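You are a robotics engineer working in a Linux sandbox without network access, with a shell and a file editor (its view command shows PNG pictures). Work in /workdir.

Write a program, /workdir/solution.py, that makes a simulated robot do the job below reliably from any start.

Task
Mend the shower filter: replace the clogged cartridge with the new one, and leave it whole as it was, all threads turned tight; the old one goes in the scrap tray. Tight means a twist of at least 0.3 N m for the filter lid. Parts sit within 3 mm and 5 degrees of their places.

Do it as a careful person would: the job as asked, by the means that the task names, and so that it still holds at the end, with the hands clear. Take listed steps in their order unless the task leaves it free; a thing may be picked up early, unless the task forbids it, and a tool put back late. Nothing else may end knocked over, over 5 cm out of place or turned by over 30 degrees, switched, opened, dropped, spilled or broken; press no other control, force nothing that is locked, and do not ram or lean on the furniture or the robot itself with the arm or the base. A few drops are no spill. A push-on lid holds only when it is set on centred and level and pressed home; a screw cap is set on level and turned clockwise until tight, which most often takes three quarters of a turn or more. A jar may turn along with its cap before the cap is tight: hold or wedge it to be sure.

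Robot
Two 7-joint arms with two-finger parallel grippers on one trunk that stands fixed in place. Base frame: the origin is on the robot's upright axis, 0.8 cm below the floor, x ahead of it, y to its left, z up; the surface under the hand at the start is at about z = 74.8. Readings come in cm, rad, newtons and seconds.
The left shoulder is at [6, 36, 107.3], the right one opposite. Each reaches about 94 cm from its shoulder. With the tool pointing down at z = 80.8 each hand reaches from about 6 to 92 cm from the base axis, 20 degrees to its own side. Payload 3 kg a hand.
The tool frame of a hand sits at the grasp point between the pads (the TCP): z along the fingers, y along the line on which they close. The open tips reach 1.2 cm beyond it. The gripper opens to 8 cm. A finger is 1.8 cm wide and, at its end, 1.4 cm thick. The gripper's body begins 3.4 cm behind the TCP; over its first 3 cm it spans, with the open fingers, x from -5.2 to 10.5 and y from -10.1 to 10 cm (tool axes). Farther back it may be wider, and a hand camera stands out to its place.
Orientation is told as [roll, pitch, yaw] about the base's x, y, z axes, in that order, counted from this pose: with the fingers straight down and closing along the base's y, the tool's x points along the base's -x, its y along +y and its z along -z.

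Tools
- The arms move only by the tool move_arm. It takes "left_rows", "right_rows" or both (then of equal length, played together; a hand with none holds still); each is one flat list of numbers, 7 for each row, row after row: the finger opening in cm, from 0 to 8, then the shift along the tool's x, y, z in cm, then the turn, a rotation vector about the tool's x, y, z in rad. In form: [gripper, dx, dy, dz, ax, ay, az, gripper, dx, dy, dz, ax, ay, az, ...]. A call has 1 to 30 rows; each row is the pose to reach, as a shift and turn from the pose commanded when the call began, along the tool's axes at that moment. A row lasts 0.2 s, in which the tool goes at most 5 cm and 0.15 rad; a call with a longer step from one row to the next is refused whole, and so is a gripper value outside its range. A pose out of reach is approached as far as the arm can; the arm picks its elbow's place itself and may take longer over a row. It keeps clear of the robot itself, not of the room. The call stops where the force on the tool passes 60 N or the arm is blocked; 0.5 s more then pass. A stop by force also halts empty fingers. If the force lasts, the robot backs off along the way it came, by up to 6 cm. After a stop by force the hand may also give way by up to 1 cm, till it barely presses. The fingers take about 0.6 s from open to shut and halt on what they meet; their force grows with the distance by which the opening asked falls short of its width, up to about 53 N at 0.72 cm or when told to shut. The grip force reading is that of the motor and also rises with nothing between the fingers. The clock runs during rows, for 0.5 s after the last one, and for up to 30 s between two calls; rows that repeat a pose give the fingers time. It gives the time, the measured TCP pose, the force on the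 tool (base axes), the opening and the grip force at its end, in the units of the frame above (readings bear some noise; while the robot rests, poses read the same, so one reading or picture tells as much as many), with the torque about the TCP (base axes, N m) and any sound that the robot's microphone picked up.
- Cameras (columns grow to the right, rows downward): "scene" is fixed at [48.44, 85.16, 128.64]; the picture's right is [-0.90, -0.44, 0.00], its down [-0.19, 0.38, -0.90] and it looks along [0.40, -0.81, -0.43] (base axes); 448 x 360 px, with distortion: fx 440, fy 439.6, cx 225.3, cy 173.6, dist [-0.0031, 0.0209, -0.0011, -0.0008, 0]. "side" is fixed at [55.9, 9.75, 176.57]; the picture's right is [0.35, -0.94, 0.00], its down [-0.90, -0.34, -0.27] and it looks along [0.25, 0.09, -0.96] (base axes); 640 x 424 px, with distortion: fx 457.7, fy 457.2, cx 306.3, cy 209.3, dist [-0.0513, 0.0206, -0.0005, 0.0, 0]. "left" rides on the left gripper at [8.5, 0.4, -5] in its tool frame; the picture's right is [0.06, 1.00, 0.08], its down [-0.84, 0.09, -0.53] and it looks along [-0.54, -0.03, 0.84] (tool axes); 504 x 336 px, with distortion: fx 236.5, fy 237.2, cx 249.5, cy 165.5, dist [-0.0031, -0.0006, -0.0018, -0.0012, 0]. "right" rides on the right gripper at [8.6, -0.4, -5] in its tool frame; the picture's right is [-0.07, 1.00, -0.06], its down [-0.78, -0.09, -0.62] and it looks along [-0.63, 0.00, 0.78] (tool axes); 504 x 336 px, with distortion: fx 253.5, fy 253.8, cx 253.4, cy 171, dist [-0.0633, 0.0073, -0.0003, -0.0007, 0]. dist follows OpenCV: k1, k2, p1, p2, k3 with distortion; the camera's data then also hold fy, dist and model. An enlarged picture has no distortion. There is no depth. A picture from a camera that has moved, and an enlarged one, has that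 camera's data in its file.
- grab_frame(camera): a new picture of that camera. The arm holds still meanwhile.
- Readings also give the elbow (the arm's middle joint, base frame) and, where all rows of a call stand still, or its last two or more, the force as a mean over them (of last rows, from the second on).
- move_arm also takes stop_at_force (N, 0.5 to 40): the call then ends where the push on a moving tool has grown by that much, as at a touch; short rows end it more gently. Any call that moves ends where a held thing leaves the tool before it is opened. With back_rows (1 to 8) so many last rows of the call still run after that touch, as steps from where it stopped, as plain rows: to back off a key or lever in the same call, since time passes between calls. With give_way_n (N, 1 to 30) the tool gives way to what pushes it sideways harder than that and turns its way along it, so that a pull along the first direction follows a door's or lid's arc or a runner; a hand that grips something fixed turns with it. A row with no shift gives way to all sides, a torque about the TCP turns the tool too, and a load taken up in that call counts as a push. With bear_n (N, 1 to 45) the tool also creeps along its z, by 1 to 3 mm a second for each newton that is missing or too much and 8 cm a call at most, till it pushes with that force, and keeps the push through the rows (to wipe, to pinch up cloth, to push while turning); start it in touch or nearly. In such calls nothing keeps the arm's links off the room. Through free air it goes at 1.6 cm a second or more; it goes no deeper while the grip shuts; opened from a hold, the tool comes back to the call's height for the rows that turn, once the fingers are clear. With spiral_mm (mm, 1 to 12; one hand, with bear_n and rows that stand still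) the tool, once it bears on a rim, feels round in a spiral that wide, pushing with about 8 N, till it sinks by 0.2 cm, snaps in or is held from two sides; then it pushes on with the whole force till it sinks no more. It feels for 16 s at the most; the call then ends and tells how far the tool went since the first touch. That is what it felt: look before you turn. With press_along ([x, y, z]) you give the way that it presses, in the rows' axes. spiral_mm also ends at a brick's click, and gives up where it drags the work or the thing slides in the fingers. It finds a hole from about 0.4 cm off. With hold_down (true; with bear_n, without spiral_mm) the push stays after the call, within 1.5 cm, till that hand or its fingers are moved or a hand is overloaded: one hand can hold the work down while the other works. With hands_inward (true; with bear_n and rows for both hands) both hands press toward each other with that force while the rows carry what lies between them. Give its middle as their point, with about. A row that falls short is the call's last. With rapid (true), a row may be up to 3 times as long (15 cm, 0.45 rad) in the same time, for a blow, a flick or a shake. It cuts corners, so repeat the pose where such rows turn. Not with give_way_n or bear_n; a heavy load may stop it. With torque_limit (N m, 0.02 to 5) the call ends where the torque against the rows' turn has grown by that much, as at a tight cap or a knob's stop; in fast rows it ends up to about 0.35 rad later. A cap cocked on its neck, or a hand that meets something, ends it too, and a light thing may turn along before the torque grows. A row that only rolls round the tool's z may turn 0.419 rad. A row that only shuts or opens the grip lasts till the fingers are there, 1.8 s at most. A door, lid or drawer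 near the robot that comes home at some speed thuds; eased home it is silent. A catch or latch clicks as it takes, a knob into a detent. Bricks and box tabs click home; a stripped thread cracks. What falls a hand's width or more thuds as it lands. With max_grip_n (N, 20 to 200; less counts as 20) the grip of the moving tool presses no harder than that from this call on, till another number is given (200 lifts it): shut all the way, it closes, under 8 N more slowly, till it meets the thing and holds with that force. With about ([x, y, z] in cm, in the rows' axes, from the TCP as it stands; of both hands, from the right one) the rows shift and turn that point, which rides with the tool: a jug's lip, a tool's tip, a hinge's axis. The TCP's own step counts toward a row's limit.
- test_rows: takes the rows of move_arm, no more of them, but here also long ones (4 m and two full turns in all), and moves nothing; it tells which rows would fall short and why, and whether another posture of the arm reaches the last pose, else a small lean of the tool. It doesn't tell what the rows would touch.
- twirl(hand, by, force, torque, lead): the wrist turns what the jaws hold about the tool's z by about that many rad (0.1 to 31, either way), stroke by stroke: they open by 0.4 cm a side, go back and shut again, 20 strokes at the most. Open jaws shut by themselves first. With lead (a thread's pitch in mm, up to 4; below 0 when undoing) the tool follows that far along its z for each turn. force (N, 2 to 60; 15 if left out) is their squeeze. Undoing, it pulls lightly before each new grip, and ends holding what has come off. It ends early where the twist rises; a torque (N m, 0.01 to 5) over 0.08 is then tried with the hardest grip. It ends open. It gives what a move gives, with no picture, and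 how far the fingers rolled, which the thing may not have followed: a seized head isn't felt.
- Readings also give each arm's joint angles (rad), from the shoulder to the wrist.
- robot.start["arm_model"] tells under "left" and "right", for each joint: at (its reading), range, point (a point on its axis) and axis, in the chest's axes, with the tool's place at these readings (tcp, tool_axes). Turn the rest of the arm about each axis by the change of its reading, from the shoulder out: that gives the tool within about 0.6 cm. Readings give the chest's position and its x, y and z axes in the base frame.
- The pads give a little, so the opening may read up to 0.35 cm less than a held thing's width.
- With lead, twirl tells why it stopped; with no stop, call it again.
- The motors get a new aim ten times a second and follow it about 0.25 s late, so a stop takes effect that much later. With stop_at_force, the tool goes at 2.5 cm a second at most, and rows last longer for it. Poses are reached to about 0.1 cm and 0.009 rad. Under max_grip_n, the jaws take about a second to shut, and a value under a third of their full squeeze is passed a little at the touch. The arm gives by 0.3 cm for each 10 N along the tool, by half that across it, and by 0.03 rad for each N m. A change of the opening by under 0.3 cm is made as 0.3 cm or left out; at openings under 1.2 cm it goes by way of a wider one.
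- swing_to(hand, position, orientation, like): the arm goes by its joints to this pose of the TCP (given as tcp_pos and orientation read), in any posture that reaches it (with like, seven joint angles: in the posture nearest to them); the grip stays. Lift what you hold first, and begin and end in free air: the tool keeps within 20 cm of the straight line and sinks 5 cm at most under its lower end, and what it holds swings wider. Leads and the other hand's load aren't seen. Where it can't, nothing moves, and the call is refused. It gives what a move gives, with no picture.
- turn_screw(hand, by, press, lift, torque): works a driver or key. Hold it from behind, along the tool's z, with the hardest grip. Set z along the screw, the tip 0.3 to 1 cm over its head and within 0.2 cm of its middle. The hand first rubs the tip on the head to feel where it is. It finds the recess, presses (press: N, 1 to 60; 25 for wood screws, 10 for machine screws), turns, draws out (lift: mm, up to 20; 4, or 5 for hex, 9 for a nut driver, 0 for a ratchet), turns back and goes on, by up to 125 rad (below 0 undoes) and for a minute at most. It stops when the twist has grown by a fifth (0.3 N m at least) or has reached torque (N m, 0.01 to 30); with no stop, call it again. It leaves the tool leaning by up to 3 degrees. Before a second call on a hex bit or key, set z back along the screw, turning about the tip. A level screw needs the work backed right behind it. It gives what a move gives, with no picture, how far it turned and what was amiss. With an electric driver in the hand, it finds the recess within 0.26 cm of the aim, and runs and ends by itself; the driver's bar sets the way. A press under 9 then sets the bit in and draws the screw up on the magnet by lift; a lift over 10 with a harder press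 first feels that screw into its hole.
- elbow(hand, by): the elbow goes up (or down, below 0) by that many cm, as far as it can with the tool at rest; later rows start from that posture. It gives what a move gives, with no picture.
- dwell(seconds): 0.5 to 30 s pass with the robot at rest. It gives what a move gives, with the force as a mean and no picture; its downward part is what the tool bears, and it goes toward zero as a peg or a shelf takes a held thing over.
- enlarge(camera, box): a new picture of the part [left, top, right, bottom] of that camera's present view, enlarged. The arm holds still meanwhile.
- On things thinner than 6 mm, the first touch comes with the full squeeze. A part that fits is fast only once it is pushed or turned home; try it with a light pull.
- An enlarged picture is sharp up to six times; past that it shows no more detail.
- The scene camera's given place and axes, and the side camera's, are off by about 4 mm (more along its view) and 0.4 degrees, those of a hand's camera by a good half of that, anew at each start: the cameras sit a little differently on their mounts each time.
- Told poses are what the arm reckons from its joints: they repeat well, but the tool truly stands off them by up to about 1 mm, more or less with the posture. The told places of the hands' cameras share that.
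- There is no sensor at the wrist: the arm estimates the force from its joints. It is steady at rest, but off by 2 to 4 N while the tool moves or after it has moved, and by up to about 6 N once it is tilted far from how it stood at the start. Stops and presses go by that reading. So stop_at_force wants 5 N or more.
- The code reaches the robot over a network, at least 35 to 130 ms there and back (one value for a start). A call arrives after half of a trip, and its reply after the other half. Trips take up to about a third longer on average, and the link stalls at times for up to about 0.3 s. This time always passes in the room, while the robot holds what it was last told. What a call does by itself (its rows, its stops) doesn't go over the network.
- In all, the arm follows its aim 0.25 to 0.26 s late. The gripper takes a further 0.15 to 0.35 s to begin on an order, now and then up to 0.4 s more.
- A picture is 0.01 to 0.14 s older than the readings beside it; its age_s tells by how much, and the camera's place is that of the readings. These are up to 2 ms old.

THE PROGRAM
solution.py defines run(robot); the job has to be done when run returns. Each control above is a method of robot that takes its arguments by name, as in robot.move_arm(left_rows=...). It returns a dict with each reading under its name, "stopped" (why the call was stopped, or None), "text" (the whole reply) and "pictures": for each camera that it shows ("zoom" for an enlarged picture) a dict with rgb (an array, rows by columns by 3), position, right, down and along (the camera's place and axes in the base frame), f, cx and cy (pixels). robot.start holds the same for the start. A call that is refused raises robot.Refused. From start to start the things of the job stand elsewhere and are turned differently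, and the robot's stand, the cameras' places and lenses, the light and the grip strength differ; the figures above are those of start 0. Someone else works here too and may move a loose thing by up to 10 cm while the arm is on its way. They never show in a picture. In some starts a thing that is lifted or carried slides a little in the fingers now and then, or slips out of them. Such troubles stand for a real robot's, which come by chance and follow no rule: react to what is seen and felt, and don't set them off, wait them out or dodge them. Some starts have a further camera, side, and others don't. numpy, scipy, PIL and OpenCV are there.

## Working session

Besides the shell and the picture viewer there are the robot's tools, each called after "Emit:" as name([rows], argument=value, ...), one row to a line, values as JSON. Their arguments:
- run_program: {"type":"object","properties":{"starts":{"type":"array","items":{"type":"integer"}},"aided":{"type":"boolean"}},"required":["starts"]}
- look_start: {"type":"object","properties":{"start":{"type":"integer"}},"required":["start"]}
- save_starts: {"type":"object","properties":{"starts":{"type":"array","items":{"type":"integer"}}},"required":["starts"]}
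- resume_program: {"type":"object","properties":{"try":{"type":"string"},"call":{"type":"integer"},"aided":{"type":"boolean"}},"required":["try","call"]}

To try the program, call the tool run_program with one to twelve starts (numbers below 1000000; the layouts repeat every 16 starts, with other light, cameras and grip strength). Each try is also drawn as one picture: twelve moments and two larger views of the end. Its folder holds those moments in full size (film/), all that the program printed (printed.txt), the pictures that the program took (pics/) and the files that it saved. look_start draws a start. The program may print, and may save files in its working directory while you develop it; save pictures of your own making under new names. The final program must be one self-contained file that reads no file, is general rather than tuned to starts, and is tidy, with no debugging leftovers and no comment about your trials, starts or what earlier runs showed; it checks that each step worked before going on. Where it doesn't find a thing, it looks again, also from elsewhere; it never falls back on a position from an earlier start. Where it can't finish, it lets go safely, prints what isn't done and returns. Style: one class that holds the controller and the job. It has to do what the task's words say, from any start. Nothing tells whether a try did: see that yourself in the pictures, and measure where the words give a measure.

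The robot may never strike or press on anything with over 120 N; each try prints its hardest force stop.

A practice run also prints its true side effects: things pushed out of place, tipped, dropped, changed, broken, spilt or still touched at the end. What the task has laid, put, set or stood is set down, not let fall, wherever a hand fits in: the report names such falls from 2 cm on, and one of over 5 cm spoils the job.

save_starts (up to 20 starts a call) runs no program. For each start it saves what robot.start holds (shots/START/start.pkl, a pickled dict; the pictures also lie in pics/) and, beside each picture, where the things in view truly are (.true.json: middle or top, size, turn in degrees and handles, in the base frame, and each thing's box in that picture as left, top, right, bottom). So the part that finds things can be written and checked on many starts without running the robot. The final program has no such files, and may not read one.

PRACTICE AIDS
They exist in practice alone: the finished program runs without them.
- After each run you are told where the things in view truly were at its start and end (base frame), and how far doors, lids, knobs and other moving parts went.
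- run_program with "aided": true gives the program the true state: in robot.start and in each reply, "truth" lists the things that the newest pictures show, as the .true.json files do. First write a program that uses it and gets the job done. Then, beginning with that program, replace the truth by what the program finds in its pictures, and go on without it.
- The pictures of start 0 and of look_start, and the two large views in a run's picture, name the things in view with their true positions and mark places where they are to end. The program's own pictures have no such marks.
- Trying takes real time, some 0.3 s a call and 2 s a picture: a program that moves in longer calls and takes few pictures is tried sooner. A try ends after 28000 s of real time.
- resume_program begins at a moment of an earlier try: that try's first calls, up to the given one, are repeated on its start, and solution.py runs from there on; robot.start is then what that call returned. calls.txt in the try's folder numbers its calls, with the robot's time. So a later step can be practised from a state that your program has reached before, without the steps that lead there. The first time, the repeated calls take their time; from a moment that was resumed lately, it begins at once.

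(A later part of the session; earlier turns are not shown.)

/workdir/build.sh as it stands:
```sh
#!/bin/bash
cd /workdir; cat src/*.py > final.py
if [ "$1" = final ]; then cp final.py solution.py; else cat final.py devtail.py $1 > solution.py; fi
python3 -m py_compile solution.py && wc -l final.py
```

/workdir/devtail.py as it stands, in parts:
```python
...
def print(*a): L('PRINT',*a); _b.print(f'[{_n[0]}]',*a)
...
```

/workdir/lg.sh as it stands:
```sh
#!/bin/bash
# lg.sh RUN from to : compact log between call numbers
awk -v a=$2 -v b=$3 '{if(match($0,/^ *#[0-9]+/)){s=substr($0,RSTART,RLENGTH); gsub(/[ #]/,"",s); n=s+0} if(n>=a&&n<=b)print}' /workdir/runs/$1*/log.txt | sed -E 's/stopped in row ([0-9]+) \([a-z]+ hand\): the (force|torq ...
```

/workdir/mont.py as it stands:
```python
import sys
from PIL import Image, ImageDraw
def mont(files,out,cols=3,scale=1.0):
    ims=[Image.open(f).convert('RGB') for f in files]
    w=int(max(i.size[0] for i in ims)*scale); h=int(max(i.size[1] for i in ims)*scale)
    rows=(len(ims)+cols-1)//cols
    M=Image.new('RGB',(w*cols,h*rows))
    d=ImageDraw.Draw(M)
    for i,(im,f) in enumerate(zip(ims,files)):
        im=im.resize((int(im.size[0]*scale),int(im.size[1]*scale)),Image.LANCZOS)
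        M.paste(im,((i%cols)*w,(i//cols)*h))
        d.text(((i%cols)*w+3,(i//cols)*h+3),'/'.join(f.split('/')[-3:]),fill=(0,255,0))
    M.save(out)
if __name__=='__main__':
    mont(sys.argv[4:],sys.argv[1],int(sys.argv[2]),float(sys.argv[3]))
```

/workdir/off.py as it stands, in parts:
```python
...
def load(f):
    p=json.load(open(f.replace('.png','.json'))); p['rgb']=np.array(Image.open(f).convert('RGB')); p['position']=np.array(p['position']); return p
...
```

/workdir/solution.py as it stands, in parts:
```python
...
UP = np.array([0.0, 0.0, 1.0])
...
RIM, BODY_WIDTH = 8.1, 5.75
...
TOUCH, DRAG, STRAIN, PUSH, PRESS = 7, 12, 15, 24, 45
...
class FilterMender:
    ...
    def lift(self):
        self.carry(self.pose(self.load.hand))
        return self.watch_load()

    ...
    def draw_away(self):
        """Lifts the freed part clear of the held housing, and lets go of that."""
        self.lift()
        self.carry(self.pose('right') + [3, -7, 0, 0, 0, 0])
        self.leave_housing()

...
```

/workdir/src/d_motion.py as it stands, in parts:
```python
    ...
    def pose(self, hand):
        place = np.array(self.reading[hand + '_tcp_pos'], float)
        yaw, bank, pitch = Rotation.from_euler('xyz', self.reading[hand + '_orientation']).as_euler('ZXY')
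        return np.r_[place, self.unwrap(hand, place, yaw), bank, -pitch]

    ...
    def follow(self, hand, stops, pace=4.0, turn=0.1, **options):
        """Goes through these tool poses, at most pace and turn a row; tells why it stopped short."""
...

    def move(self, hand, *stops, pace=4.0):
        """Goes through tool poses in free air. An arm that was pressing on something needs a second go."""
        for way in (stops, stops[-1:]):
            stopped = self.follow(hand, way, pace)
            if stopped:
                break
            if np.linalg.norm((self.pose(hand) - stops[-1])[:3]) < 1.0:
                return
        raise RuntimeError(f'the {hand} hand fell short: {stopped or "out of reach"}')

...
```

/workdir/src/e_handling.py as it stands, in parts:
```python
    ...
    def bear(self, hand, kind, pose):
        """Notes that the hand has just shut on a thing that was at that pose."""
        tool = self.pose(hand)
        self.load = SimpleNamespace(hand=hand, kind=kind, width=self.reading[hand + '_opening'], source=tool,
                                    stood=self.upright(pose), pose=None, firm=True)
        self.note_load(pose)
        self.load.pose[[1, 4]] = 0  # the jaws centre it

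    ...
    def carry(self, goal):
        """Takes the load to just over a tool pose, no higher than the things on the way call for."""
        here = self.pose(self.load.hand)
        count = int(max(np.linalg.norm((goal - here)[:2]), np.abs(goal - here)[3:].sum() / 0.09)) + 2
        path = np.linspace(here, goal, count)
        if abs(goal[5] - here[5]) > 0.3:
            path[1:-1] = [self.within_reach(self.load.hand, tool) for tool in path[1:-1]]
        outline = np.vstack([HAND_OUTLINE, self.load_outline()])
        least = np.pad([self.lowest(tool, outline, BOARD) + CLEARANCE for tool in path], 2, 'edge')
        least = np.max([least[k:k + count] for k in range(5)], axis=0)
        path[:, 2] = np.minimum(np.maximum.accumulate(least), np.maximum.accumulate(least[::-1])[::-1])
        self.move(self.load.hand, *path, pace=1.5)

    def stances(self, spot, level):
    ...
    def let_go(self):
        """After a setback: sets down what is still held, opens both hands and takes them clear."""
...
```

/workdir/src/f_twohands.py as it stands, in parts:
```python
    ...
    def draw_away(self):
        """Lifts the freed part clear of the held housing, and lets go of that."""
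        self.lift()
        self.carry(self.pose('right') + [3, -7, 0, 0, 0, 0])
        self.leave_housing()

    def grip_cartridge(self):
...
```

```bash
cd /workdir && ./build.sh final && rm -rf src_103 && cp -r src src_103 && md5sum solution.py && awk 'length>120' solution.py | wc -l && grep -c -i -E "open\(|truth|pickle|imwrite|debug|_hook" solution.py; diff solution_097.py solution.py
```

```text
1277 final.py
3cf2fe299cafc1f7a3345aa146d5d54a  solution.py
0
0
45a46
> HAND_ROOM = 16.0  # between the middles of two things, for any grip on one of them
603c604
<         return next(tool - k * back for k in range(200) if self.reaches(hand, tool - k * back))
---
>         return next((tool - k * back for k in range(200) if self.reaches(hand, tool - k * back)), tool)
711,712c712,713
<     def take(self, kind, goal):
<         """Grips a loose thing and lifts it; gives the hand, and whether it can go on to the goal."""
---
>     def plan_grip(self, kind, goal):
>         """The best grip on a loose thing, once it is settled which end of a lying one is its head."""
723a725,742
>         return grip
> 
>     def make_room(self, kind, grip):
>         """Moves a standing neighbour away if it bars the grip on a fallen thing; tells whether it did."""
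>         if self.upright(grip.pose) or grip.tool[2] > self.table + TRAY_RIM + 1:
>             return False
>         for other, pose in self.things.items():
>             if self.upright(pose) and self.crowding(grip.tool, kind) > self.crowding(grip.tool, kind, other) + 1:
>                 self.take(other, pose[:2])
>                 self.set_aside(pose[:2], [self.along(grip.pose, KINDS[kind].height / 2)[:2]])
>                 return True
>         return False
> 
>     def take(self, kind, goal):
>         """Grips a loose thing and lifts it; gives the hand, and whether it can go on to the goal."""
>         grip = self.plan_grip(kind, goal)
>         if self.make_room(kind, grip):
>             grip = self.plan_grip(kind, goal)
826c845
<     def set_aside(self, near):
---
>     def set_aside(self, near, away_from=()):
829c848,849
<             if any(self.crowding(tool) < 0.3 for tool in self.stances(spot, self.table)):
---
>             apart = all(np.linalg.norm(spot - place) > HAND_ROOM for place in away_from)
>             if apart and any(self.crowding(tool) < 0.3 for tool in self.stances(spot, self.table)):
1090c1110,1111
<         hand = self.fetch(part, self.things[self.body][:2])
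---
>         place = self.things[self.body][:2]
>         hand = self.fetch(part, place)
1091a1113,1114
>         if np.linalg.norm(housing[:2] - place) > 2:
>             raise RuntimeError('the housing has left its work place')
```

Emit:
run_program(starts=[576,577,578,579,580,581,582,583,584,585,586,587])

```text
start 576: the program ran to its end; ended at 1002 s after 495 calls; force stops 0; side effects: none; picture: runs/103_start576/film.png
truly, at the start (base frame, cm): new cartridge middle [74.9, 33.3, 80.8], turned -83.0 degrees; filter lid middle [78.9, 15.1, 86.1], turned -121.0 degrees; scrap tray top [82.0, -5.0, 76.4], turned 97.0 degrees; filter housing middle [78.9, 15.1, 80.1], turned -74.0 degrees; scrap tray middle [82.0, -5.0, 77.6], turned 97.0 degrees
truly, at the end (base frame, cm): new cartridge middle [79.1, 15.3, 81.6], turned -83.0 degrees; filter lid middle [79.1, 15.3, 85.8], turned -35.0 degrees; clogged cartridge middle [82.6, -4.4, 81.2], turned -89.0 degrees; scrap tray top [82.0, -5.0, 76.4], turned 97.0 degrees; filter housing middle [79.1, 15.3, 80.1], turned -72.0 degrees; shower filter kit board middle [81.0, 12.8, 75.4], turned -83.0 degrees; scrap tray middle [82.0, -5.0, 77.6], turned 97.0 degrees
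The lid has taken a twist of 0.91 N m.
The filter is mended.

start 577: the program ran to its end; ended at 1048 s after 498 calls; force stops 0; side effects: none; picture: runs/103_start577/film.png
truly, at the start (base frame, cm): new cartridge middle [77.6, 34.0, 80.0], turned 126.0 degrees; filter lid middle [80.3, 11.2, 85.1], turned 141.0 degrees; scrap tray top [82.5, -8.2, 75.7], turned 93.0 degrees; scrap tray middle [82.5, -8.2, 76.8], turned 93.0 degrees; filter housing middle [80.3, 11.2, 79.3], turned -101.0 degrees; shower filter kit board middle [82.5, 10.3, 74.8], turned -87.0 degrees
truly, at the end (base frame, cm): new cartridge middle [80.4, 11.1, 80.8], turned 100.0 degrees; filter lid middle [80.3, 11.1, 84.9], turned -94.0 degrees; clogged cartridge middle [82.3, -8.4, 80.4], turned -118.0 degrees; scrap tray top [82.5, -8.2, 75.7], turned 93.0 degrees; filter housing middle [80.3, 11.1, 79.3], turned -134.0 degrees; shower filter kit board middle [82.5, 10.3, 74.8], turned -87.0 degrees; scrap tray middle [82.5, -8.2, 76.8], turned 93.0 degrees
The lid has taken a twist of 1.13 N m.
The filter is mended.

start 578: the program ran to its end; ended at 1056 s after 508 calls; force stops 0; side effects: none; picture: runs/103_start578/film.png
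truly, at the start (base frame, cm): new cartridge middle [82.5, 22.1, 80.6], turned -123.0 degrees; filter lid middle [80.1, 5.9, 85.3], turned -106.0 degrees; scrap tray top [84.3, -12.0, 76.5], turned 87.0 degrees; scrap tray middle [84.3, -12.0, 77.7], turned 87.0 degrees; filter housing middle [80.1, 5.9, 79.9], turned -106.0 degrees
truly, at the end (base frame, cm): new cartridge middle [80.3, 5.8, 81.4], turned -128.0 degrees; filter lid middle [80.2, 5.9, 85.3], turned -56.0 degrees; clogged cartridge middle [84.5, -11.5, 81.0], turned -120.0 degrees; scrap tray top [84.3, -12.0, 76.5], turned 87.0 degrees; filter housing middle [80.2, 5.9, 79.9], turned -114.0 degrees; scrap tray middle [84.3, -12.0, 77.7], turned 87.0 degrees
The lid has taken a twist of 1.21 N m.
The filter is mended.

start 579: the program ran to its end; ended at 1266 s after 572 calls; force stops 0; side effects: none; picture: runs/103_start579/film.png
truly, at the start (base frame, cm): new cartridge middle [77.5, 32.2, 79.8], turned -42.0 degrees; filter lid middle [80.3, 14.0, 84.2], turned -85.0 degrees; scrap tray top [84.3, -2.3, 75.9], turned 97.0 degrees; filter housing middle [80.3, 14.0, 79.1], turned -85.0 degrees; scrap tray middle [84.3, -2.3, 76.9], turned 97.0 degrees
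truly, at the end (base frame, cm): new cartridge middle [80.5, 14.1, 80.5], turned -51.0 degrees; filter lid middle [80.4, 14.2, 84.2], turned -160.0 degrees; clogged cartridge middle [84.2, -2.1, 80.1], turned -117.0 degrees; scrap tray top [84.3, -2.3, 75.9], turned 97.0 degrees; filter housing middle [80.4, 14.2, 79.1], turned -94.0 degrees; shower filter kit board middle [82.7, 13.7, 74.9], turned -84.0 degrees
Setback: the lid has slipped out.
Setback: the lid has slipped out.
Setback: the lid has slipped out.
The lid has taken a twist of 0.95 N m.
The filter is mended.

start 580: the program ran to its end; ended at 1087 s after 517 calls; force stops 0; side effects: none; picture: runs/103_start580/film.png
truly, at the start (base frame, cm): new cartridge middle [75.3, 31.4, 80.3], turned -102.0 degrees; filter lid middle [80.3, 11.8, 85.5], turned 15.0 degrees; scrap tray top [83.8, -3.6, 75.9], turned 97.0 degrees; scrap tray middle [83.8, -3.6, 77.0], turned 97.0 degrees; filter housing middle [80.3, 11.8, 79.6], turned -76.0 degrees
truly, at the end (base frame, cm): new cartridge middle [80.4, 11.5, 81.2], turned -104.0 degrees; filter lid middle [80.4, 11.6, 85.4], turned -54.0 degrees; clogged cartridge middle [83.9, -3.8, 80.7], turned -110.0 degrees; scrap tray top [83.8, -3.6, 75.9], turned 97.0 degrees; filter housing middle [80.4, 11.6, 79.6], turned -75.0 degrees; shower filter kit board middle [81.3, 14.1, 75.0], turned -83.0 degrees
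The lid has taken a twist of 0.98 N m.
Setback: the filter has slipped out.
The filter is mended.

start 581: the program ran to its end; ended at 1152 s after 524 calls; force stops 0; side effects: none; picture: runs/103_start581/film.png
truly, at the start (base frame, cm): new cartridge middle [79.8, 30.0, 79.4], turned -106.0 degrees; filter lid middle [79.2, 4.7, 84.8], turned 161.0 degrees; scrap tray top [82.2, -10.7, 74.9], turned 85.0 degrees; scrap tray middle [82.2, -10.7, 76.0], turned 85.0 degrees; filter housing middle [79.2, 4.7, 78.6], turned -91.0 degrees; shower filter kit board middle [82.8, 5.9, 73.9], turned -89.0 degrees
truly, at the end (base frame, cm): new cartridge middle [79.3, 4.4, 80.2], turned -107.0 degrees; filter lid middle [79.3, 4.5, 84.6], turned -72.0 degrees; clogged cartridge middle [81.4, -10.5, 79.8], turned -90.0 degrees; scrap tray top [82.2, -10.7, 74.9], turned 85.0 degrees; scrap tray middle [82.2, -10.7, 76.0], turned 85.0 degrees; filter housing middle [79.3, 4.5, 78.6], turned -92.0 degrees; shower filter kit board middle [82.8, 5.9, 73.9], turned -89.0 degrees
The lid has taken a twist of 1.40 N m.
The filter is mended.

start 582: the program ran to its end; ended at 1020 s after 472 calls; force stops 0; side effects: none; picture: runs/103_start582/film.png
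truly, at the start (base frame, cm): new cartridge middle [76.8, 35.2, 80.9], turned 50.0 degrees; filter lid middle [80.2, 11.2, 85.9], turned -70.0 degrees; scrap tray top [83.8, -4.3, 76.5], turned 98.0 degrees; scrap tray middle [83.8, -4.3, 77.6], turned 98.0 degrees; filter housing middle [80.2, 11.2, 80.1], turned -70.0 degrees
truly, at the end (base frame, cm): new cartridge middle [80.4, 11.2, 81.7], turned 48.0 degrees; filter lid middle [80.3, 11.3, 85.9], turned -29.0 degrees; clogged cartridge middle [84.1, -4.4, 81.3], turned -103.0 degrees; scrap tray top [83.8, -4.3, 76.5], turned 98.0 degrees; filter housing middle [80.3, 11.3, 80.1], turned -72.0 degrees; shower filter kit board middle [82.6, 12.6, 75.5], turned -84.0 degrees
The lid has taken a twist of 1.02 N m.
The filter is mended.

start 583: the program ran to its end; ended at 1061 s after 510 calls; force stops 0; side effects: none; picture: runs/103_start583/film.png
truly, at the start (base frame, cm): new cartridge middle [76.7, 28.5, 79.3], turned 9.0 degrees; filter lid middle [77.9, 3.6, 84.2], turned 36.0 degrees; scrap tray top [82.1, -13.1, 75.2], turned 104.0 degrees; scrap tray middle [82.1, -13.1, 76.4], turned 104.0 degrees; filter housing middle [77.9, 3.7, 78.6], turned -88.0 degrees
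truly, at the end (base frame, cm): new cartridge middle [77.9, 3.7, 80.1], turned -2.0 degrees; filter lid middle [77.8, 3.8, 84.1], turned -66.0 degrees; clogged cartridge middle [81.7, -13.1, 79.7], turned -88.0 degrees; scrap tray top [82.1, -13.1, 75.2], turned 104.0 degrees; scrap tray middle [82.1, -13.1, 76.4], turned 104.0 degrees; filter housing middle [77.8, 3.8, 78.6], turned -99.0 degrees; shower filter kit board middle [81.5, 6.0, 74.1], turned -87.0 degrees
The lid has taken a twist of 1.24 N m.
The filter is mended.

start 584: the program ran to its end; ended at 1216 s after 580 calls; force stops 1, the hardest at 68 N; side effects: none; picture: runs/103_start584/film.png
truly, at the start (base frame, cm): new cartridge middle [81.4, 13.1, 78.9], turned 65.0 degrees; filter lid middle [80.6, -5.6, 83.4], turned -91.0 degrees; scrap tray top [82.7, -21.6, 74.9], turned 85.0 degrees; scrap tray middle [82.7, -21.6, 76.0], turned 85.0 degrees; filter housing middle [80.6, -5.6, 78.2], turned -91.0 degrees; shower filter kit board middle [83.9, -5.1, 74.0], turned -95.0 degrees
truly, at the end (base frame, cm): new cartridge middle [80.8, -5.8, 79.6], turned 47.0 degrees; filter lid middle [80.7, -5.8, 83.4], turned 56.0 degrees; clogged cartridge middle [82.8, -21.6, 79.2], turned -22.0 degrees; scrap tray top [82.8, -21.6, 74.9], turned 85.0 degrees; scrap tray middle [82.8, -21.6, 76.0], turned 85.0 degrees; filter housing middle [80.7, -5.8, 78.2], turned -22.0 degrees
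Setback: the housing is not where it was.
While setting down: the right hand fell short: stopped in row 2 (right hand): the force on the tool passed its limit at 68 N (the readings are from after the stop); the commanded pose is now the measured one.
The lid has taken a twist of 1.01 N m.
The filter is mended.

start 585: the program ran to its end; ended at 1111 s after 524 calls; force stops 0; side effects: none; picture: runs/103_start585/film.png
truly, at the start (base frame, cm): new cartridge middle [81.7, 11.7, 79.1], turned -171.0 degrees; filter lid middle [82.8, -11.8, 84.0], turned -101.0 degrees; scrap tray top [83.7, -25.8, 74.8], turned 88.0 degrees
truly, at the end (base frame, cm): new cartridge middle [83.0, -12.2, 79.9], turned -165.0 degrees; filter lid middle [83.0, -12.1, 84.0], turned -84.0 degrees; clogged cartridge middle [82.9, -25.8, 79.5], turned -118.0 degrees; scrap tray top [83.7, -25.8, 74.8], turned 88.0 degrees; scrap tray middle [83.7, -25.8, 76.0], turned 88.0 degrees; filter housing middle [83.0, -12.1, 78.4], turned -94.0 degrees; shower filter kit board middle [85.5, -9.1, 73.8], turned -90.0 degrees
The lid has taken a twist of 1.53 N m.
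The filter is mended.

start 586: the program ran to its end; ended at 1025 s after 472 calls; force stops 0; side effects: none; picture: runs/103_start586/film.png
truly, at the start (base frame, cm): new cartridge middle [77.6, 28.0, 80.5], turned 4.0 degrees; filter lid middle [79.0, 11.5, 85.6], turned -81.0 degrees; scrap tray top [82.5, -7.2, 76.1], turned -100.0 degrees; scrap tray middle [82.5, -7.2, 77.2], turned -100.0 degrees; filter housing middle [79.0, 11.5, 79.8], turned -81.0 degrees
truly, at the end (base frame, cm): new cartridge middle [79.1, 11.5, 81.4], turned -5.0 degrees; filter lid middle [79.0, 11.6, 85.6], turned -51.0 degrees; clogged cartridge middle [82.9, -7.0, 80.9], turned -99.0 degrees; scrap tray top [82.5, -7.2, 76.1], turned -100.0 degrees; filter housing middle [79.0, 11.6, 79.8], turned -91.0 degrees; shower filter kit board middle [81.8, 9.2, 75.1], turned -87.0 degrees; scrap tray middle [82.5, -7.2, 77.2], turned -100.0 degrees
Setback: the lid is not where it was.
The lid has taken a twist of 1.57 N m.
The filter is mended.

start 587: the program ran to its end; ended at 1028 s after 481 calls; force stops 0; side effects: none; picture: runs/103_start587/film.png
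truly, at the start (base frame, cm): new cartridge middle [76.8, 33.8, 80.1], turned 164.0 degrees; filter lid middle [78.4, 13.7, 85.2], turned -12.0 degrees; scrap tray top [84.0, -6.3, 75.6], turned 91.0 degrees; scrap tray middle [84.0, -6.3, 76.8], turned 91.0 degrees
truly, at the end (base frame, cm): new cartridge middle [78.3, 13.4, 80.9], turned 138.0 degrees; filter lid middle [78.4, 13.4, 85.1], turned -57.0 degrees; clogged cartridge middle [83.9, -6.5, 80.5], turned -93.0 degrees; scrap tray top [84.0, -6.3, 75.6], turned 91.0 degrees; filter housing middle [78.4, 13.4, 79.3], turned -96.0 degrees; shower filter kit board middle [81.6, 12.5, 74.6], turned -84.0 degrees; scrap tray middle [84.0, -6.3, 76.8], turned 91.0 degrees
The lid has taken a twist of 1.36 N m.
The filter is mended.
```

```bash
cd /workdir && md5sum solution.py && ls runs/103_start584/pics | grep png | sort -n | tr '\n' ' '
```

```text
3cf2fe299cafc1f7a3345aa146d5d54a  solution.py
000_left.png 000_right.png 000_scene.png 000_side.png 006_right.png 007_left.png 011_right.png 014_right.png 018_left.png 021_left.png 025_right.png 037_right.png 040_right.png 044_right.png 047_right.png 053_right.png 054_right.png 060_right.png 065_right.png 069_right.png 076_left.png 081_left.png 085_left.png 092_left.png 279_right.png 282_left.png 284_left.png 286_right.png 300_right.png 301_left.png 304_right.png 307_right.png 310_left.png 312_left.png 316_right.png 319_right.png 322_right.png 325_right.png 327_right.png 332_right.png 333_right.png 341_left.png 354_right.png 357_left.png 359_left.png 363_right.png 368_right.png 369_right.png 378_left.png 403_right.png 406_left.png 408_left.png 412_right.png 418_right.png 419_right.png 422_right.png 426_left.png 429_left.png 432_left.png 434_left.png 442_left.png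 443_left.png 447_left.png 469_right.png 472_right.png 475_right.png 478_right.png 484_right.png 485_right.png 493_left.png 613_left.png 615_left.png 621_right.png 624_right.png 627_right.png 629_right.png 634_right.png 635_right.png 
```

View /workdir/runs/103_start584/film.png

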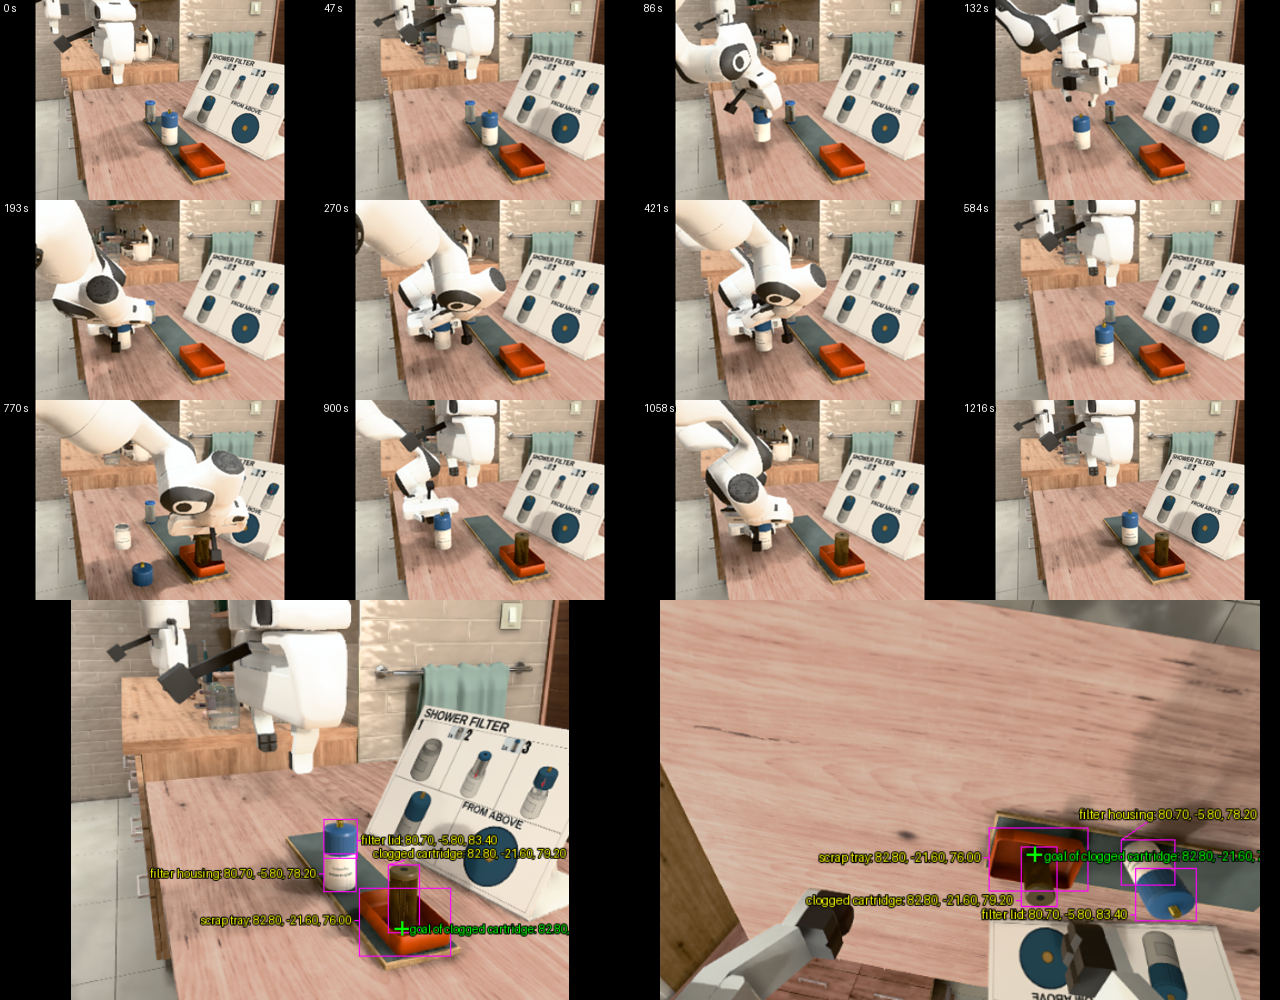

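```bash
cd /workdir && P=runs/103_start584/pics; python3 mont.py v/m584.png 3 0.85 $P/092_left.png $P/279_right.png $P/282_left.png $P/284_left.png $P/286_right.png $P/341_left.png; sed -n 236,275p runs/103_start584/calls.txt | awk '{printf "%s:%s:%s ", $1,$2,substr($4,1,1)}'
```

```text
236:501.3:m 237:502.7:m 238:502.8:g 239:505.2:m 240:507.0:m 241:507.1:g 242:508.8:m 243:508.8:g 244:510.1:m 245:510.2:g 246:512.3:m 247:513.4:m 248:514.6:m 249:515.7:m 250:517.0:m 251:518.6:m 252:524.0:m 253:525.8:m 254:531.1:m 255:534.9:m 256:536.9:m 257:538.9:m 258:539.0:g 259:539.1:g 260:548.5:m 261:551.5:m 262:551.6:g 263:556.6:m 264:556.7:g 265:569.6:m 266:573.5:m 267:573.6:g 268:578.6:m 269:578.7:g 270:583.7:m 271:586.7:m 272:586.8:g 273:589.0:m 274:590.3:m 275:590.4:g 
```

View /workdir/v/m584.png

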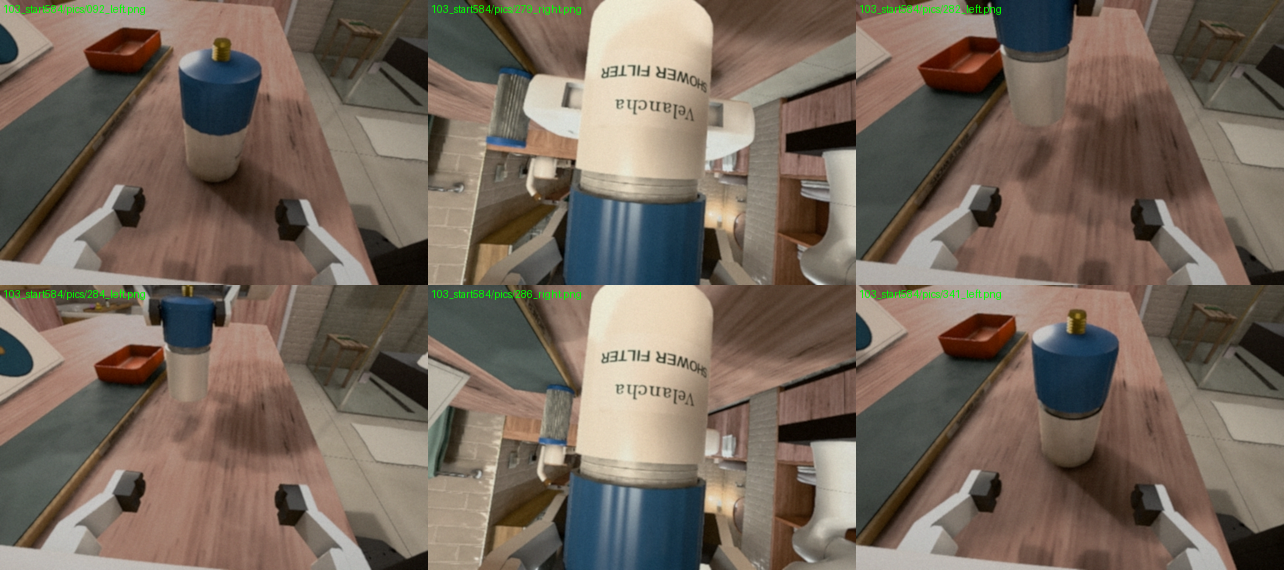

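```bash
cd /workdir && cp solution.py solution_103.py && python3 - <<'E'
def sub(f,a,b):
    s=open(f).read(); assert s.count(a)==1,(f,a,s.count(a)); open(f,'w').write(s.replace(a,b))
sub('src/d_motion.py','def move(self, hand, *stops, pace=4.0):','def move(self, hand, *stops, pace=4.0, **options):')
sub('src/d_motion.py','stopped = self.follow(hand, way, pace)','stopped = self.follow(hand, way, pace, **options)')
sub('src/e_handling.py','''        self.move(self.load.hand, *path, pace=1.5)
''','''        if self.load.firm:
            self.move(self.load.hand, *path, pace=1.5)
        else:  # after a setback, more may hang from the hand than is known
            self.move(self.load.hand, *path, pace=0.5, stop_at_force=STRAIN)
''')
E
grep -n "firm" src/*.py | cut -c1-140
cat > hook_584.py <<'E'
def _hook(m):
    m.table=73.4; m.size=0.9; m.size_doubt=0; m.home=np.array([80.6,-5.6]); m.bench=80.6-14.5; m.tray=np.array([82.7,-21.6]); m.body='clogged'
    m.mounts={'right':np.zeros((2,3)),'left':np.zeros((2,3))}; m.bare=[np.array([66.1,0])]; m.jaws={'left':0,'right':0}
    r=m.robot.start; print({k:r[k] for k in r if k.endswith(('opening','_force','tcp_pos'))})
    t=m.pose('right'); m.things={'clogged':np.r_[66.1,0,73.4,UP,0.9,0]}
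    m.bear('right','lid',np.r_[t[:2],t[2]-2.7,UP,0.9,0])
    def mend():
        try: m.draw_away()
        except RuntimeError as e: print('setback',e)
        m.let_go()
    m.mend=mend
E
./build.sh hook_584.py; sed -n 226,238p runs/103_start584/calls.txt | tr '\n' ';'
```

```text
src/c_finding.py:138:    def confirm(self, hand, kind, doubt=ABOUT):
src/d_motion.py:103:        """Gives way to a firm push or pull, so that the arm does not spring when it comes free."""
src/e_handling.py:104:        self.confirm(hand, kind)
src/e_handling.py:109:            self.confirm(hand, kind, CLOSE)
src/e_handling.py:117:                                    stood=self.upright(pose), pose=None, firm=True)
src/e_handling.py:141:        if load.firm and -load.pose[:3] @ load.pose[3:6] > KINDS[load.kind].wall * self.size + 0.4:
src/e_handling.py:160:        if self.load.firm:
src/e_handling.py:232:            self.confirm(hand, kind, doubt)
src/e_handling.py:275:            self.load, load.firm, load.width = load, False, self.reading[load.hand + '_opening']
src/f_twohands.py:37:        pose = self.confirm('left', self.body)
src/f_twohands.py:47:        self.confirm('left', self.body)
src/f_twohands.py:200:        seated = np.r_[self.along(self.confirm(hand, 'loaded'), KINDS['loaded'].height) + TIP * UP, yaw, 0, 0]
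1280 final.py
226 481.2 s move_arm;227 485.0 s move_arm;228 486.0 s move_arm;229 486.9 s move_arm;230 487.9 s move_arm;231 490.3 s move_arm;232 493.7 s move_arm;233 494.6 s move_arm;234 496.4 s move_arm;235 499.6 s move_arm;236 501.3 s move_arm;237 502.7 s move_arm;238 502.8 s grab_frame;
```

Emit:
resume_program(try="103_start584", call=236)

```text
start 584: the program ran to its end; ended at 535 s after 18 calls; force stops 0; side effects: filter housing was pushed out of place; picture: runs/104_start584/film.png
truly, at the start (base frame, cm): new cartridge middle [81.4, 13.1, 78.9], turned 65.0 degrees; filter lid middle [80.6, -5.6, 83.4], turned -91.0 degrees; scrap tray top [82.7, -21.6, 74.9], turned 85.0 degrees; scrap tray middle [82.7, -21.6, 76.0], turned 85.0 degrees; filter housing middle [80.6, -5.6, 78.2], turned -91.0 degrees; shower filter kit board middle [83.9, -5.1, 74.0], turned -95.0 degrees
truly, at the end (base frame, cm): new cartridge middle [81.4, 13.1, 78.9], turned 65.0 degrees; filter lid middle [70.3, -8.6, 83.0], turned -129.0 degrees; scrap tray top [82.7, -21.6, 74.9], turned 85.0 degrees; filter housing middle [70.3, -8.6, 77.1], turned -3.0 degrees; scrap tray middle [82.7, -21.6, 76.0], turned 85.0 degrees
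[0] {'left_tcp_pos': [66.58, 2.0, 78.3], 'left_force': [-5.4, -1.0, -0.4], 'left_opening': 0.0, 'left_finger_force': 24.7, 'right_tcp_pos': [66.67, -0.82, 83.9], 'right_force': [0.0, 2.3, -5.7], 'right_opening': 5.4, 'right_finger_force': 33.9}
[7] setback the housing is not where it was
[10] While setting down: the right hand fell short: stopped in row 6 (right hand): the force on the tool changed by as much as was asked; the commanded pose now lies on the row's line, as far along as the tool got.
```

```bash
cd /workdir && cp solution_103.py solution.py && ./lg.sh 104 0 40 170 | head -50
```

```text
PRINT {'left_tcp_pos': [66.58 2.0 78.3] 'left_force': [-5.4 -1.0 -0.4] 'left_opening': 0.0 'left_finger_force': 24.7 'right_tcp_pos': [66.67 -0.82 83.9] 'right_force': [0
> draw_away
> lift
#1 t502.7 r n4 [66.66 -0.89 87.38] [0.002 -0.906 1.723] F [0.1 2.7 -5.8] tw -0.39 o 5.4 
#2 pic right
= fit lid ([66.73 -0.90 84.70 UP 0.90 0.00],0.22) 
= fit lid ([66.61 -0.53 84.94 0.01 -0.07 1.00 0.90 0.00],0.33) 
#3 t505.9 r n12 [69.77 -7.89 83.3] [0.009 -0.913 1.719] F [-2.6 2.4 14.8] tw -0.34 o 5.4 
> leave_housing
#4 t507.7 l n3 [66.54 2.01 78.29] [0.017 1.426 1.6] F [-4.9 -1.2 0.0] tw -0.33 o 7.95 
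#5 pic left
= fit clogged ([66.87 -0.05 73.43 UP 0.90 0.40],0.04) 
#6 t509.6 l n5 [66.12 8.03 80.02] [-0.098 1.55 1.478] F [-5.1 -3.1 -2.1] tw -0.45 o 7.95 
#7 pic left
= fit_resting clogged ([67.81 1.40 73.38 UP 0.90 0.00],0.05) 
PRINT setback the housing is not where it was
> let_go
#8 t511.0 r n3 [69.84 -7.88 83.27] [0.005 -0.909 1.719] F [-2.1 1.1 15.7] tw -0.46 o 5.4 
#9 pic right
= fit lid ([69.81 -7.60 80.71 0.01 -0.07 1.00 0.90 0.00],0.33) 
= fit lid ([69.73 -7.33 80.87 0.02 -0.13 0.99 0.90 0.00],0.36) 
> set_down [67.60 -10.00] 73.40
#10 t513.1 r n12 [69.66 -8.19 83.18] [-0.044 -0.815 1.751] F [-0.8 2.3 -1.3] tw -0.53 o 5.4 STOP6 force
PRINT While setting down: the right hand fell short: STOP6 force
#11 t514.3 r n3 [69.67 -8.23 83.19] [-0.044 -0.817 1.751] F [-0.7 2.5 -2.6] tw -0.52 o 5.4 
#12 t515.3 r n16 [69.73 -8.24 83.18] [-0.042 -0.813 1.747] F [-0.8 2.3 -1.5] tw -0.53 o 5.4 STOP2 force
#13 t516.5 r n24 [69.74 -8.24 83.18] [-0.04 -0.814 1.747] F [-0.8 1.4 -2.1] tw -0.53 o 5.4 STOP3 force
#14 t517.9 r n3 [69.74 -8.24 83.18] [-0.04 -0.814 1.747] F [-0.3 1.4 -2.5] tw -0.51 o 8.0 
#15 t523.3 r n24 [64.55 -23.49 101.26] [-0.009 -0.277 0.574] F [0.1 1.9 -0.4] tw -0.45 o 8.0 
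#16 t526.0 r n11 [61.92 -30.98 104.46] [0.0 0.002 0.002] F [-0.7 0.1 -0.7] tw -0.42 o 8.0 
#17 t531.4 l n24 [63.76 21.11 100.59] [0.005 0.667 0.679] F [-1.9 0.7 -1.6] tw 0.00 o 7.95 
#18 t535.2 l n16 [61.94 30.98 104.35] [-0.002 -0.002 0.0] F [-2.1 -1.7 0.2] tw 0.01 o 7.95 
real 39 cpu 1
```

```bash
cd /workdir && python3 - <<'E'
def sub(f,a,b):
    s=open(f).read(); assert s.count(a)==1,(f,a,s.count(a)); open(f,'w').write(s.replace(a,b))
sub('src/f_twohands.py','''and lets go of that."""
        self.lift()
''','''and lets go of that."""
        if self.reading['left_opening'] < BODY_WIDTH / 2:
            raise RuntimeError('the housing has slipped out')
        self.lift()
''')
E
./build.sh final && rm -rf src_105 && cp -r src src_105 && cp solution.py solution_105.py && md5sum solution.py && awk 'length>120' solution.py | wc -l; grep -c -i -E "open\(|truth|pickle|imwrite|debug|_hook" solution.py; diff solution_103.py solution.py
```

```text
1282 final.py
a619ff18dd411d9a6700a19ccc1cab5f  solution.py
0
0
552c552
<     def move(self, hand, *stops, pace=4.0):
---
>     def move(self, hand, *stops, pace=4.0, **options):
555c555
<             stopped = self.follow(hand, way, pace)
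---
>             stopped = self.follow(hand, way, pace, **options)
814c814,817
<         self.move(self.load.hand, *path, pace=1.5)
---
>         if self.load.firm:
>             self.move(self.load.hand, *path, pace=1.5)
>         else:  # after a setback, more may hang from the hand than is known
>             self.move(self.load.hand, *path, pace=0.5, stop_at_force=STRAIN)
1080a1084,1085
>         if self.reading['left_opening'] < BODY_WIDTH / 2:
>             raise RuntimeError('the housing has slipped out')
```

Emit:
run_program(starts=[588,589,590,591,592,593,594,595,596,597,598,599])

```text
start 588: the program ran to its end; ended at 921 s after 434 calls; force stops 1, the hardest at 60 N; side effects: none; picture: runs/105_start588/film.png
truly, at the start (base frame, cm): new cartridge middle [77.1, 31.0, 80.8], turned 141.0 degrees; filter lid middle [79.7, 14.2, 85.8], turned -74.0 degrees; scrap tray top [83.2, -5.8, 76.4], turned 100.0 degrees
truly, at the end (base frame, cm): new cartridge middle [79.9, 14.3, 81.6], turned 140.0 degrees; filter lid middle [79.9, 14.2, 85.8], turned -64.0 degrees; clogged cartridge middle [83.4, -5.6, 81.2], turned -89.0 degrees; scrap tray top [83.2, -5.8, 76.4], turned 100.0 degrees; filter housing middle [79.9, 14.2, 80.1], turned -75.0 degrees; shower filter kit board middle [82.0, 11.6, 75.5], turned -85.0 degrees; scrap tray middle [83.2, -5.8, 77.5], turned 100.0 degrees
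The lid has taken a twist of 1.31 N m.
The filter is mended.

start 589: the program ran to its end; ended at 1110 s after 536 calls; force stops 0; side effects: none; picture: runs/105_start589/film.png
truly, at the start (base frame, cm): new cartridge middle [80.1, 28.1, 80.6], turned -60.0 degrees; filter lid middle [79.2, 7.4, 85.8], turned -95.0 degrees; scrap tray top [81.4, -11.7, 76.1], turned 91.0 degrees
truly, at the end (base frame, cm): new cartridge middle [79.2, 7.2, 81.5], turned -61.0 degrees; filter lid middle [79.2, 7.1, 85.8], turned -103.0 degrees; clogged cartridge middle [81.6, -11.7, 81.0], turned -91.0 degrees; scrap tray top [81.4, -11.7, 76.1], turned 91.0 degrees; filter housing middle [79.2, 7.1, 79.9], turned -92.0 degrees; scrap tray middle [81.4, -11.7, 77.2], turned 91.0 degrees; shower filter kit board middle [82.1, 6.5, 75.1], turned -89.0 degrees
The lid has taken a twist of 1.40 N m.
The filter is mended.

start 590: the program ran to its end; ended at 1090 s after 519 calls; force stops 0; side effects: none; picture: runs/105_start590/film.png
truly, at the start (base frame, cm): new cartridge middle [75.0, 29.7, 79.5], turned 92.0 degrees; filter lid middle [77.9, 11.1, 84.3], turned -71.0 degrees; scrap tray top [81.5, -5.4, 75.3], turned 99.0 degrees; filter housing middle [77.9, 11.1, 78.8], turned -71.0 degrees; scrap tray middle [81.5, -5.4, 76.5], turned 99.0 degrees
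truly, at the end (base frame, cm): new cartridge middle [77.9, 10.9, 80.3], turned 89.0 degrees; filter lid middle [77.9, 11.0, 84.3], turned -50.0 degrees; clogged cartridge middle [81.2, -5.4, 79.9], turned -86.0 degrees; scrap tray top [81.5, -5.4, 75.3], turned 99.0 degrees; filter housing middle [77.9, 11.0, 78.8], turned -73.0 degrees; shower filter kit board middle [81.2, 10.4, 74.3], turned -85.0 degrees; scrap tray middle [81.5, -5.4, 76.5], turned 99.0 degrees
The lid has taken a twist of 1.44 N m.
The filter is mended.

start 591: the program ran to its end; ended at 918 s after 444 calls; force stops 0; side effects: none; picture: runs/105_start591/film.png
truly, at the start (base frame, cm): new cartridge middle [79.7, 21.4, 80.2], turned -60.0 degrees; filter lid middle [78.8, -2.4, 85.2], turned 175.0 degrees; scrap tray top [81.2, -18.9, 76.1], turned 95.0 degrees; scrap tray middle [81.2, -18.9, 77.2], turned 95.0 degrees; filter housing middle [78.8, -2.4, 79.6], turned -107.0 degrees
truly, at the end (base frame, cm): new cartridge middle [79.1, -2.7, 81.0], turned -66.0 degrees; filter lid middle [79.0, -2.6, 84.9], turned -115.0 degrees; clogged cartridge middle [81.0, -18.9, 80.6], turned -111.0 degrees; scrap tray top [81.2, -18.9, 76.1], turned 95.0 degrees; scrap tray middle [81.2, -18.9, 77.2], turned 95.0 degrees; filter housing middle [79.0, -2.6, 79.6], turned -117.0 degrees
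The lid has taken a twist of 1.40 N m.
The filter is mended.

start 592: the program ran to its end; ended at 970 s after 465 calls; force stops 0; side effects: none; picture: runs/105_start592/film.png
truly, at the start (base frame, cm): new cartridge middle [74.9, 33.3, 80.8], turned -83.0 degrees; filter lid middle [78.9, 15.1, 86.1], turned -121.0 degrees; scrap tray top [82.0, -5.0, 76.4], turned 97.0 degrees; scrap tray middle [82.0, -5.0, 77.6], turned 97.0 degrees
truly, at the end (base frame, cm): new cartridge middle [78.9, 15.1, 81.6], turned -92.0 degrees; filter lid middle [78.9, 15.0, 85.8], turned -74.0 degrees; clogged cartridge middle [82.2, -4.8, 81.2], turned -92.0 degrees; scrap tray top [82.0, -5.0, 76.4], turned 97.0 degrees; filter housing middle [78.9, 15.0, 80.1], turned -81.0 degrees; shower filter kit board middle [81.0, 12.8, 75.4], turned -83.0 degrees; scrap tray middle [82.0, -5.0, 77.6], turned 97.0 degrees
The lid has taken a twist of 1.30 N m.
The filter is mended.

start 593: the program ran to its end; ended at 1015 s after 467 calls; force stops 0; side effects: none; picture: runs/105_start593/film.png
truly, at the start (base frame, cm): new cartridge middle [77.6, 34.0, 80.0], turned 126.0 degrees; filter lid middle [80.3, 11.2, 85.1], turned 141.0 degrees; scrap tray top [82.5, -8.2, 75.7], turned 93.0 degrees; scrap tray middle [82.5, -8.2, 76.8], turned 93.0 degrees; filter housing middle [80.3, 11.2, 79.3], turned -101.0 degrees
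truly, at the end (base frame, cm): new cartridge middle [80.3, 11.1, 80.8], turned 112.0 degrees; filter lid middle [80.3, 11.2, 84.9], turned -80.0 degrees; clogged cartridge middle [82.5, -8.4, 80.4], turned -119.0 degrees; scrap tray top [82.5, -8.2, 75.7], turned 93.0 degrees; filter housing middle [80.3, 11.2, 79.3], turned -115.0 degrees; shower filter kit board middle [82.5, 10.3, 74.8], turned -87.0 degrees; scrap tray middle [82.5, -8.2, 76.8], turned 93.0 degrees
Setback: the lid is not where it was.
The lid has taken a twist of 1.39 N m.
The filter is mended.

start 594: the program ran to its end; ended at 2827 s after 1136 calls; force stops 0; side effects: none; picture: runs/105_start594/film.png
truly, at the start (base frame, cm): new cartridge middle [82.5, 22.1, 80.6], turned -123.0 degrees; filter lid middle [80.1, 5.9, 85.3], turned -106.0 degrees; scrap tray top [84.3, -12.0, 76.5], turned 87.0 degrees
truly, at the end (base frame, cm): new cartridge middle [80.4, 6.0, 81.4], turned -164.0 degrees; filter lid middle [80.4, 6.1, 85.3], turned -134.0 degrees; clogged cartridge middle [84.6, -11.8, 81.0], turned -142.0 degrees; scrap tray top [84.3, -12.0, 76.5], turned 87.0 degrees; filter housing middle [80.4, 6.1, 79.9], turned -150.0 degrees; scrap tray middle [84.3, -12.0, 77.7], turned 87.0 degrees
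Setback: the old cartridge has slid to the fingertips.
Setback: the old cartridge has slipped out.
Setback: the old cartridge is not where it was.
Setback: the old cartridge is not where it was.
Setback: the old cartridge is not where it was.
Setback: the old cartridge is not where it was.
Setback: the old cartridge is not where it was.
Setback: the old cartridge is not where it was.
Setback: the old cartridge is not where it was.
Setback: the new cartridge has slipped out.
Setback: the lid is not where it was.
The lid has taken a twist of 0.85 N m.
The filter is mended.

start 595: the program ran to its end; ended at 1044 s after 470 calls; force stops 0; side effects: none; picture: runs/105_start595/film.png
truly, at the start (base frame, cm): new cartridge middle [77.5, 32.2, 79.8], turned -42.0 degrees; filter lid middle [80.3, 14.0, 84.2], turned -85.0 degrees; scrap tray top [84.3, -2.3, 75.9], turned 97.0 degrees; filter housing middle [80.3, 14.0, 79.1], turned -85.0 degrees; shower filter kit board middle [82.7, 13.7, 74.9], turned -84.0 degrees
truly, at the end (base frame, cm): new cartridge middle [80.3, 13.6, 80.5], turned -42.0 degrees; filter lid middle [80.3, 13.7, 84.2], turned -75.0 degrees; clogged cartridge middle [83.9, -2.1, 80.1], turned -120.0 degrees; scrap tray top [84.3, -2.3, 75.9], turned 97.0 degrees; filter housing middle [80.3, 13.7, 79.1], turned -85.0 degrees; shower filter kit board middle [82.7, 13.7, 74.9], turned -84.0 degrees
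The lid has taken a twist of 1.06 N m.
The filter is mended.

start 596: the program ran to its end; ended at 1124 s after 524 calls; force stops 0; side effects: none; picture: runs/105_start596/film.png
truly, at the start (base frame, cm): new cartridge middle [75.3, 31.4, 80.3], turned -102.0 degrees; filter lid middle [80.3, 11.8, 85.5], turned 15.0 degrees; scrap tray top [83.8, -3.6, 75.9], turned 97.0 degrees; scrap tray middle [83.8, -3.6, 77.0], turned 97.0 degrees; filter housing middle [80.3, 11.8, 79.6], turned -76.0 degrees
truly, at the end (base frame, cm): new cartridge middle [80.3, 11.8, 81.2], turned -110.0 degrees; filter lid middle [80.3, 11.8, 85.4], turned -49.0 degrees; clogged cartridge middle [83.8, -3.7, 80.7], turned -110.0 degrees; scrap tray top [83.8, -3.6, 75.9], turned 97.0 degrees; filter housing middle [80.3, 11.8, 79.6], turned -83.0 degrees; shower filter kit board middle [81.4, 14.0, 75.0], turned -83.0 degrees
Setback: the lid is not where it was.
The lid has taken a twist of 1.32 N m.
Setback: the filter has slid to the fingertips.
The filter is mended.

start 597: the program ran to its end; ended at 1128 s after 543 calls; force stops 0; side effects: none; picture: runs/105_start597/film.png
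truly, at the start (base frame, cm): new cartridge middle [79.8, 30.0, 79.4], turned -106.0 degrees; filter lid middle [79.2, 4.7, 84.8], turned 161.0 degrees; scrap tray top [82.2, -10.7, 74.9], turned 85.0 degrees; filter housing middle [79.2, 4.7, 78.6], turned -91.0 degrees
truly, at the end (base frame, cm): new cartridge middle [79.4, 4.6, 80.2], turned -114.0 degrees; filter lid middle [79.4, 4.6, 84.6], turned -97.0 degrees; clogged cartridge middle [81.6, -11.0, 79.8], turned -90.0 degrees; scrap tray top [82.2, -10.7, 74.9], turned 85.0 degrees; scrap tray middle [82.2, -10.7, 76.0], turned 85.0 degrees; filter housing middle [79.4, 4.6, 78.6], turned -98.0 degrees; shower filter kit board middle [82.8, 5.9, 73.9], turned -89.0 degrees
The lid has taken a twist of 1.13 N m.
The filter is mended.

start 598: the program ran to its end; ended at 1128 s after 532 calls; force stops 0; side effects: none; picture: runs/105_start598/film.png
truly, at the start (base frame, cm): new cartridge middle [76.8, 35.2, 80.9], turned 50.0 degrees; filter lid middle [80.2, 11.2, 85.9], turned -70.0 degrees; scrap tray top [83.8, -4.3, 76.5], turned 98.0 degrees; scrap tray middle [83.8, -4.3, 77.6], turned 98.0 degrees
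truly, at the end (base frame, cm): new cartridge middle [80.1, 10.8, 81.7], turned 39.0 degrees; filter lid middle [80.0, 10.8, 85.9], turned -54.0 degrees; clogged cartridge middle [84.1, -4.2, 81.3], turned -101.0 degrees; scrap tray top [83.8, -4.3, 76.5], turned 98.0 degrees; filter housing middle [80.0, 10.8, 80.1], turned -80.0 degrees; shower filter kit board middle [82.6, 12.6, 75.5], turned -84.0 degrees
The lid has taken a twist of 1.00 N m.
The filter is mended.

start 599: the program ran to its end; ended at 1154 s after 536 calls; force stops 0; side effects: none; picture: runs/105_start599/film.png
truly, at the start (base frame, cm): new cartridge middle [76.7, 28.5, 79.3], turned 9.0 degrees; filter lid middle [77.9, 3.6, 84.2], turned 36.0 degrees; scrap tray top [82.1, -13.1, 75.2], turned 104.0 degrees; scrap tray middle [82.1, -13.1, 76.4], turned 104.0 degrees; filter housing middle [77.9, 3.7, 78.6], turned -88.0 degrees
truly, at the end (base frame, cm): new cartridge middle [77.9, 3.5, 80.1], turned 1.0 degrees; filter lid middle [78.0, 3.5, 84.1], turned -77.0 degrees; clogged cartridge middle [82.0, -13.1, 79.7], turned -89.0 degrees; scrap tray top [82.1, -13.1, 75.2], turned 104.0 degrees; scrap tray middle [82.1, -13.1, 76.4], turned 104.0 degrees; filter housing middle [78.0, 3.5, 78.6], turned -84.0 degrees; shower filter kit board middle [81.5, 6.0, 74.1], turned -87.0 degrees
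Setback: the lid is not where it was.
The lid has taken a twist of 1.13 N m.
The filter is mended.
```

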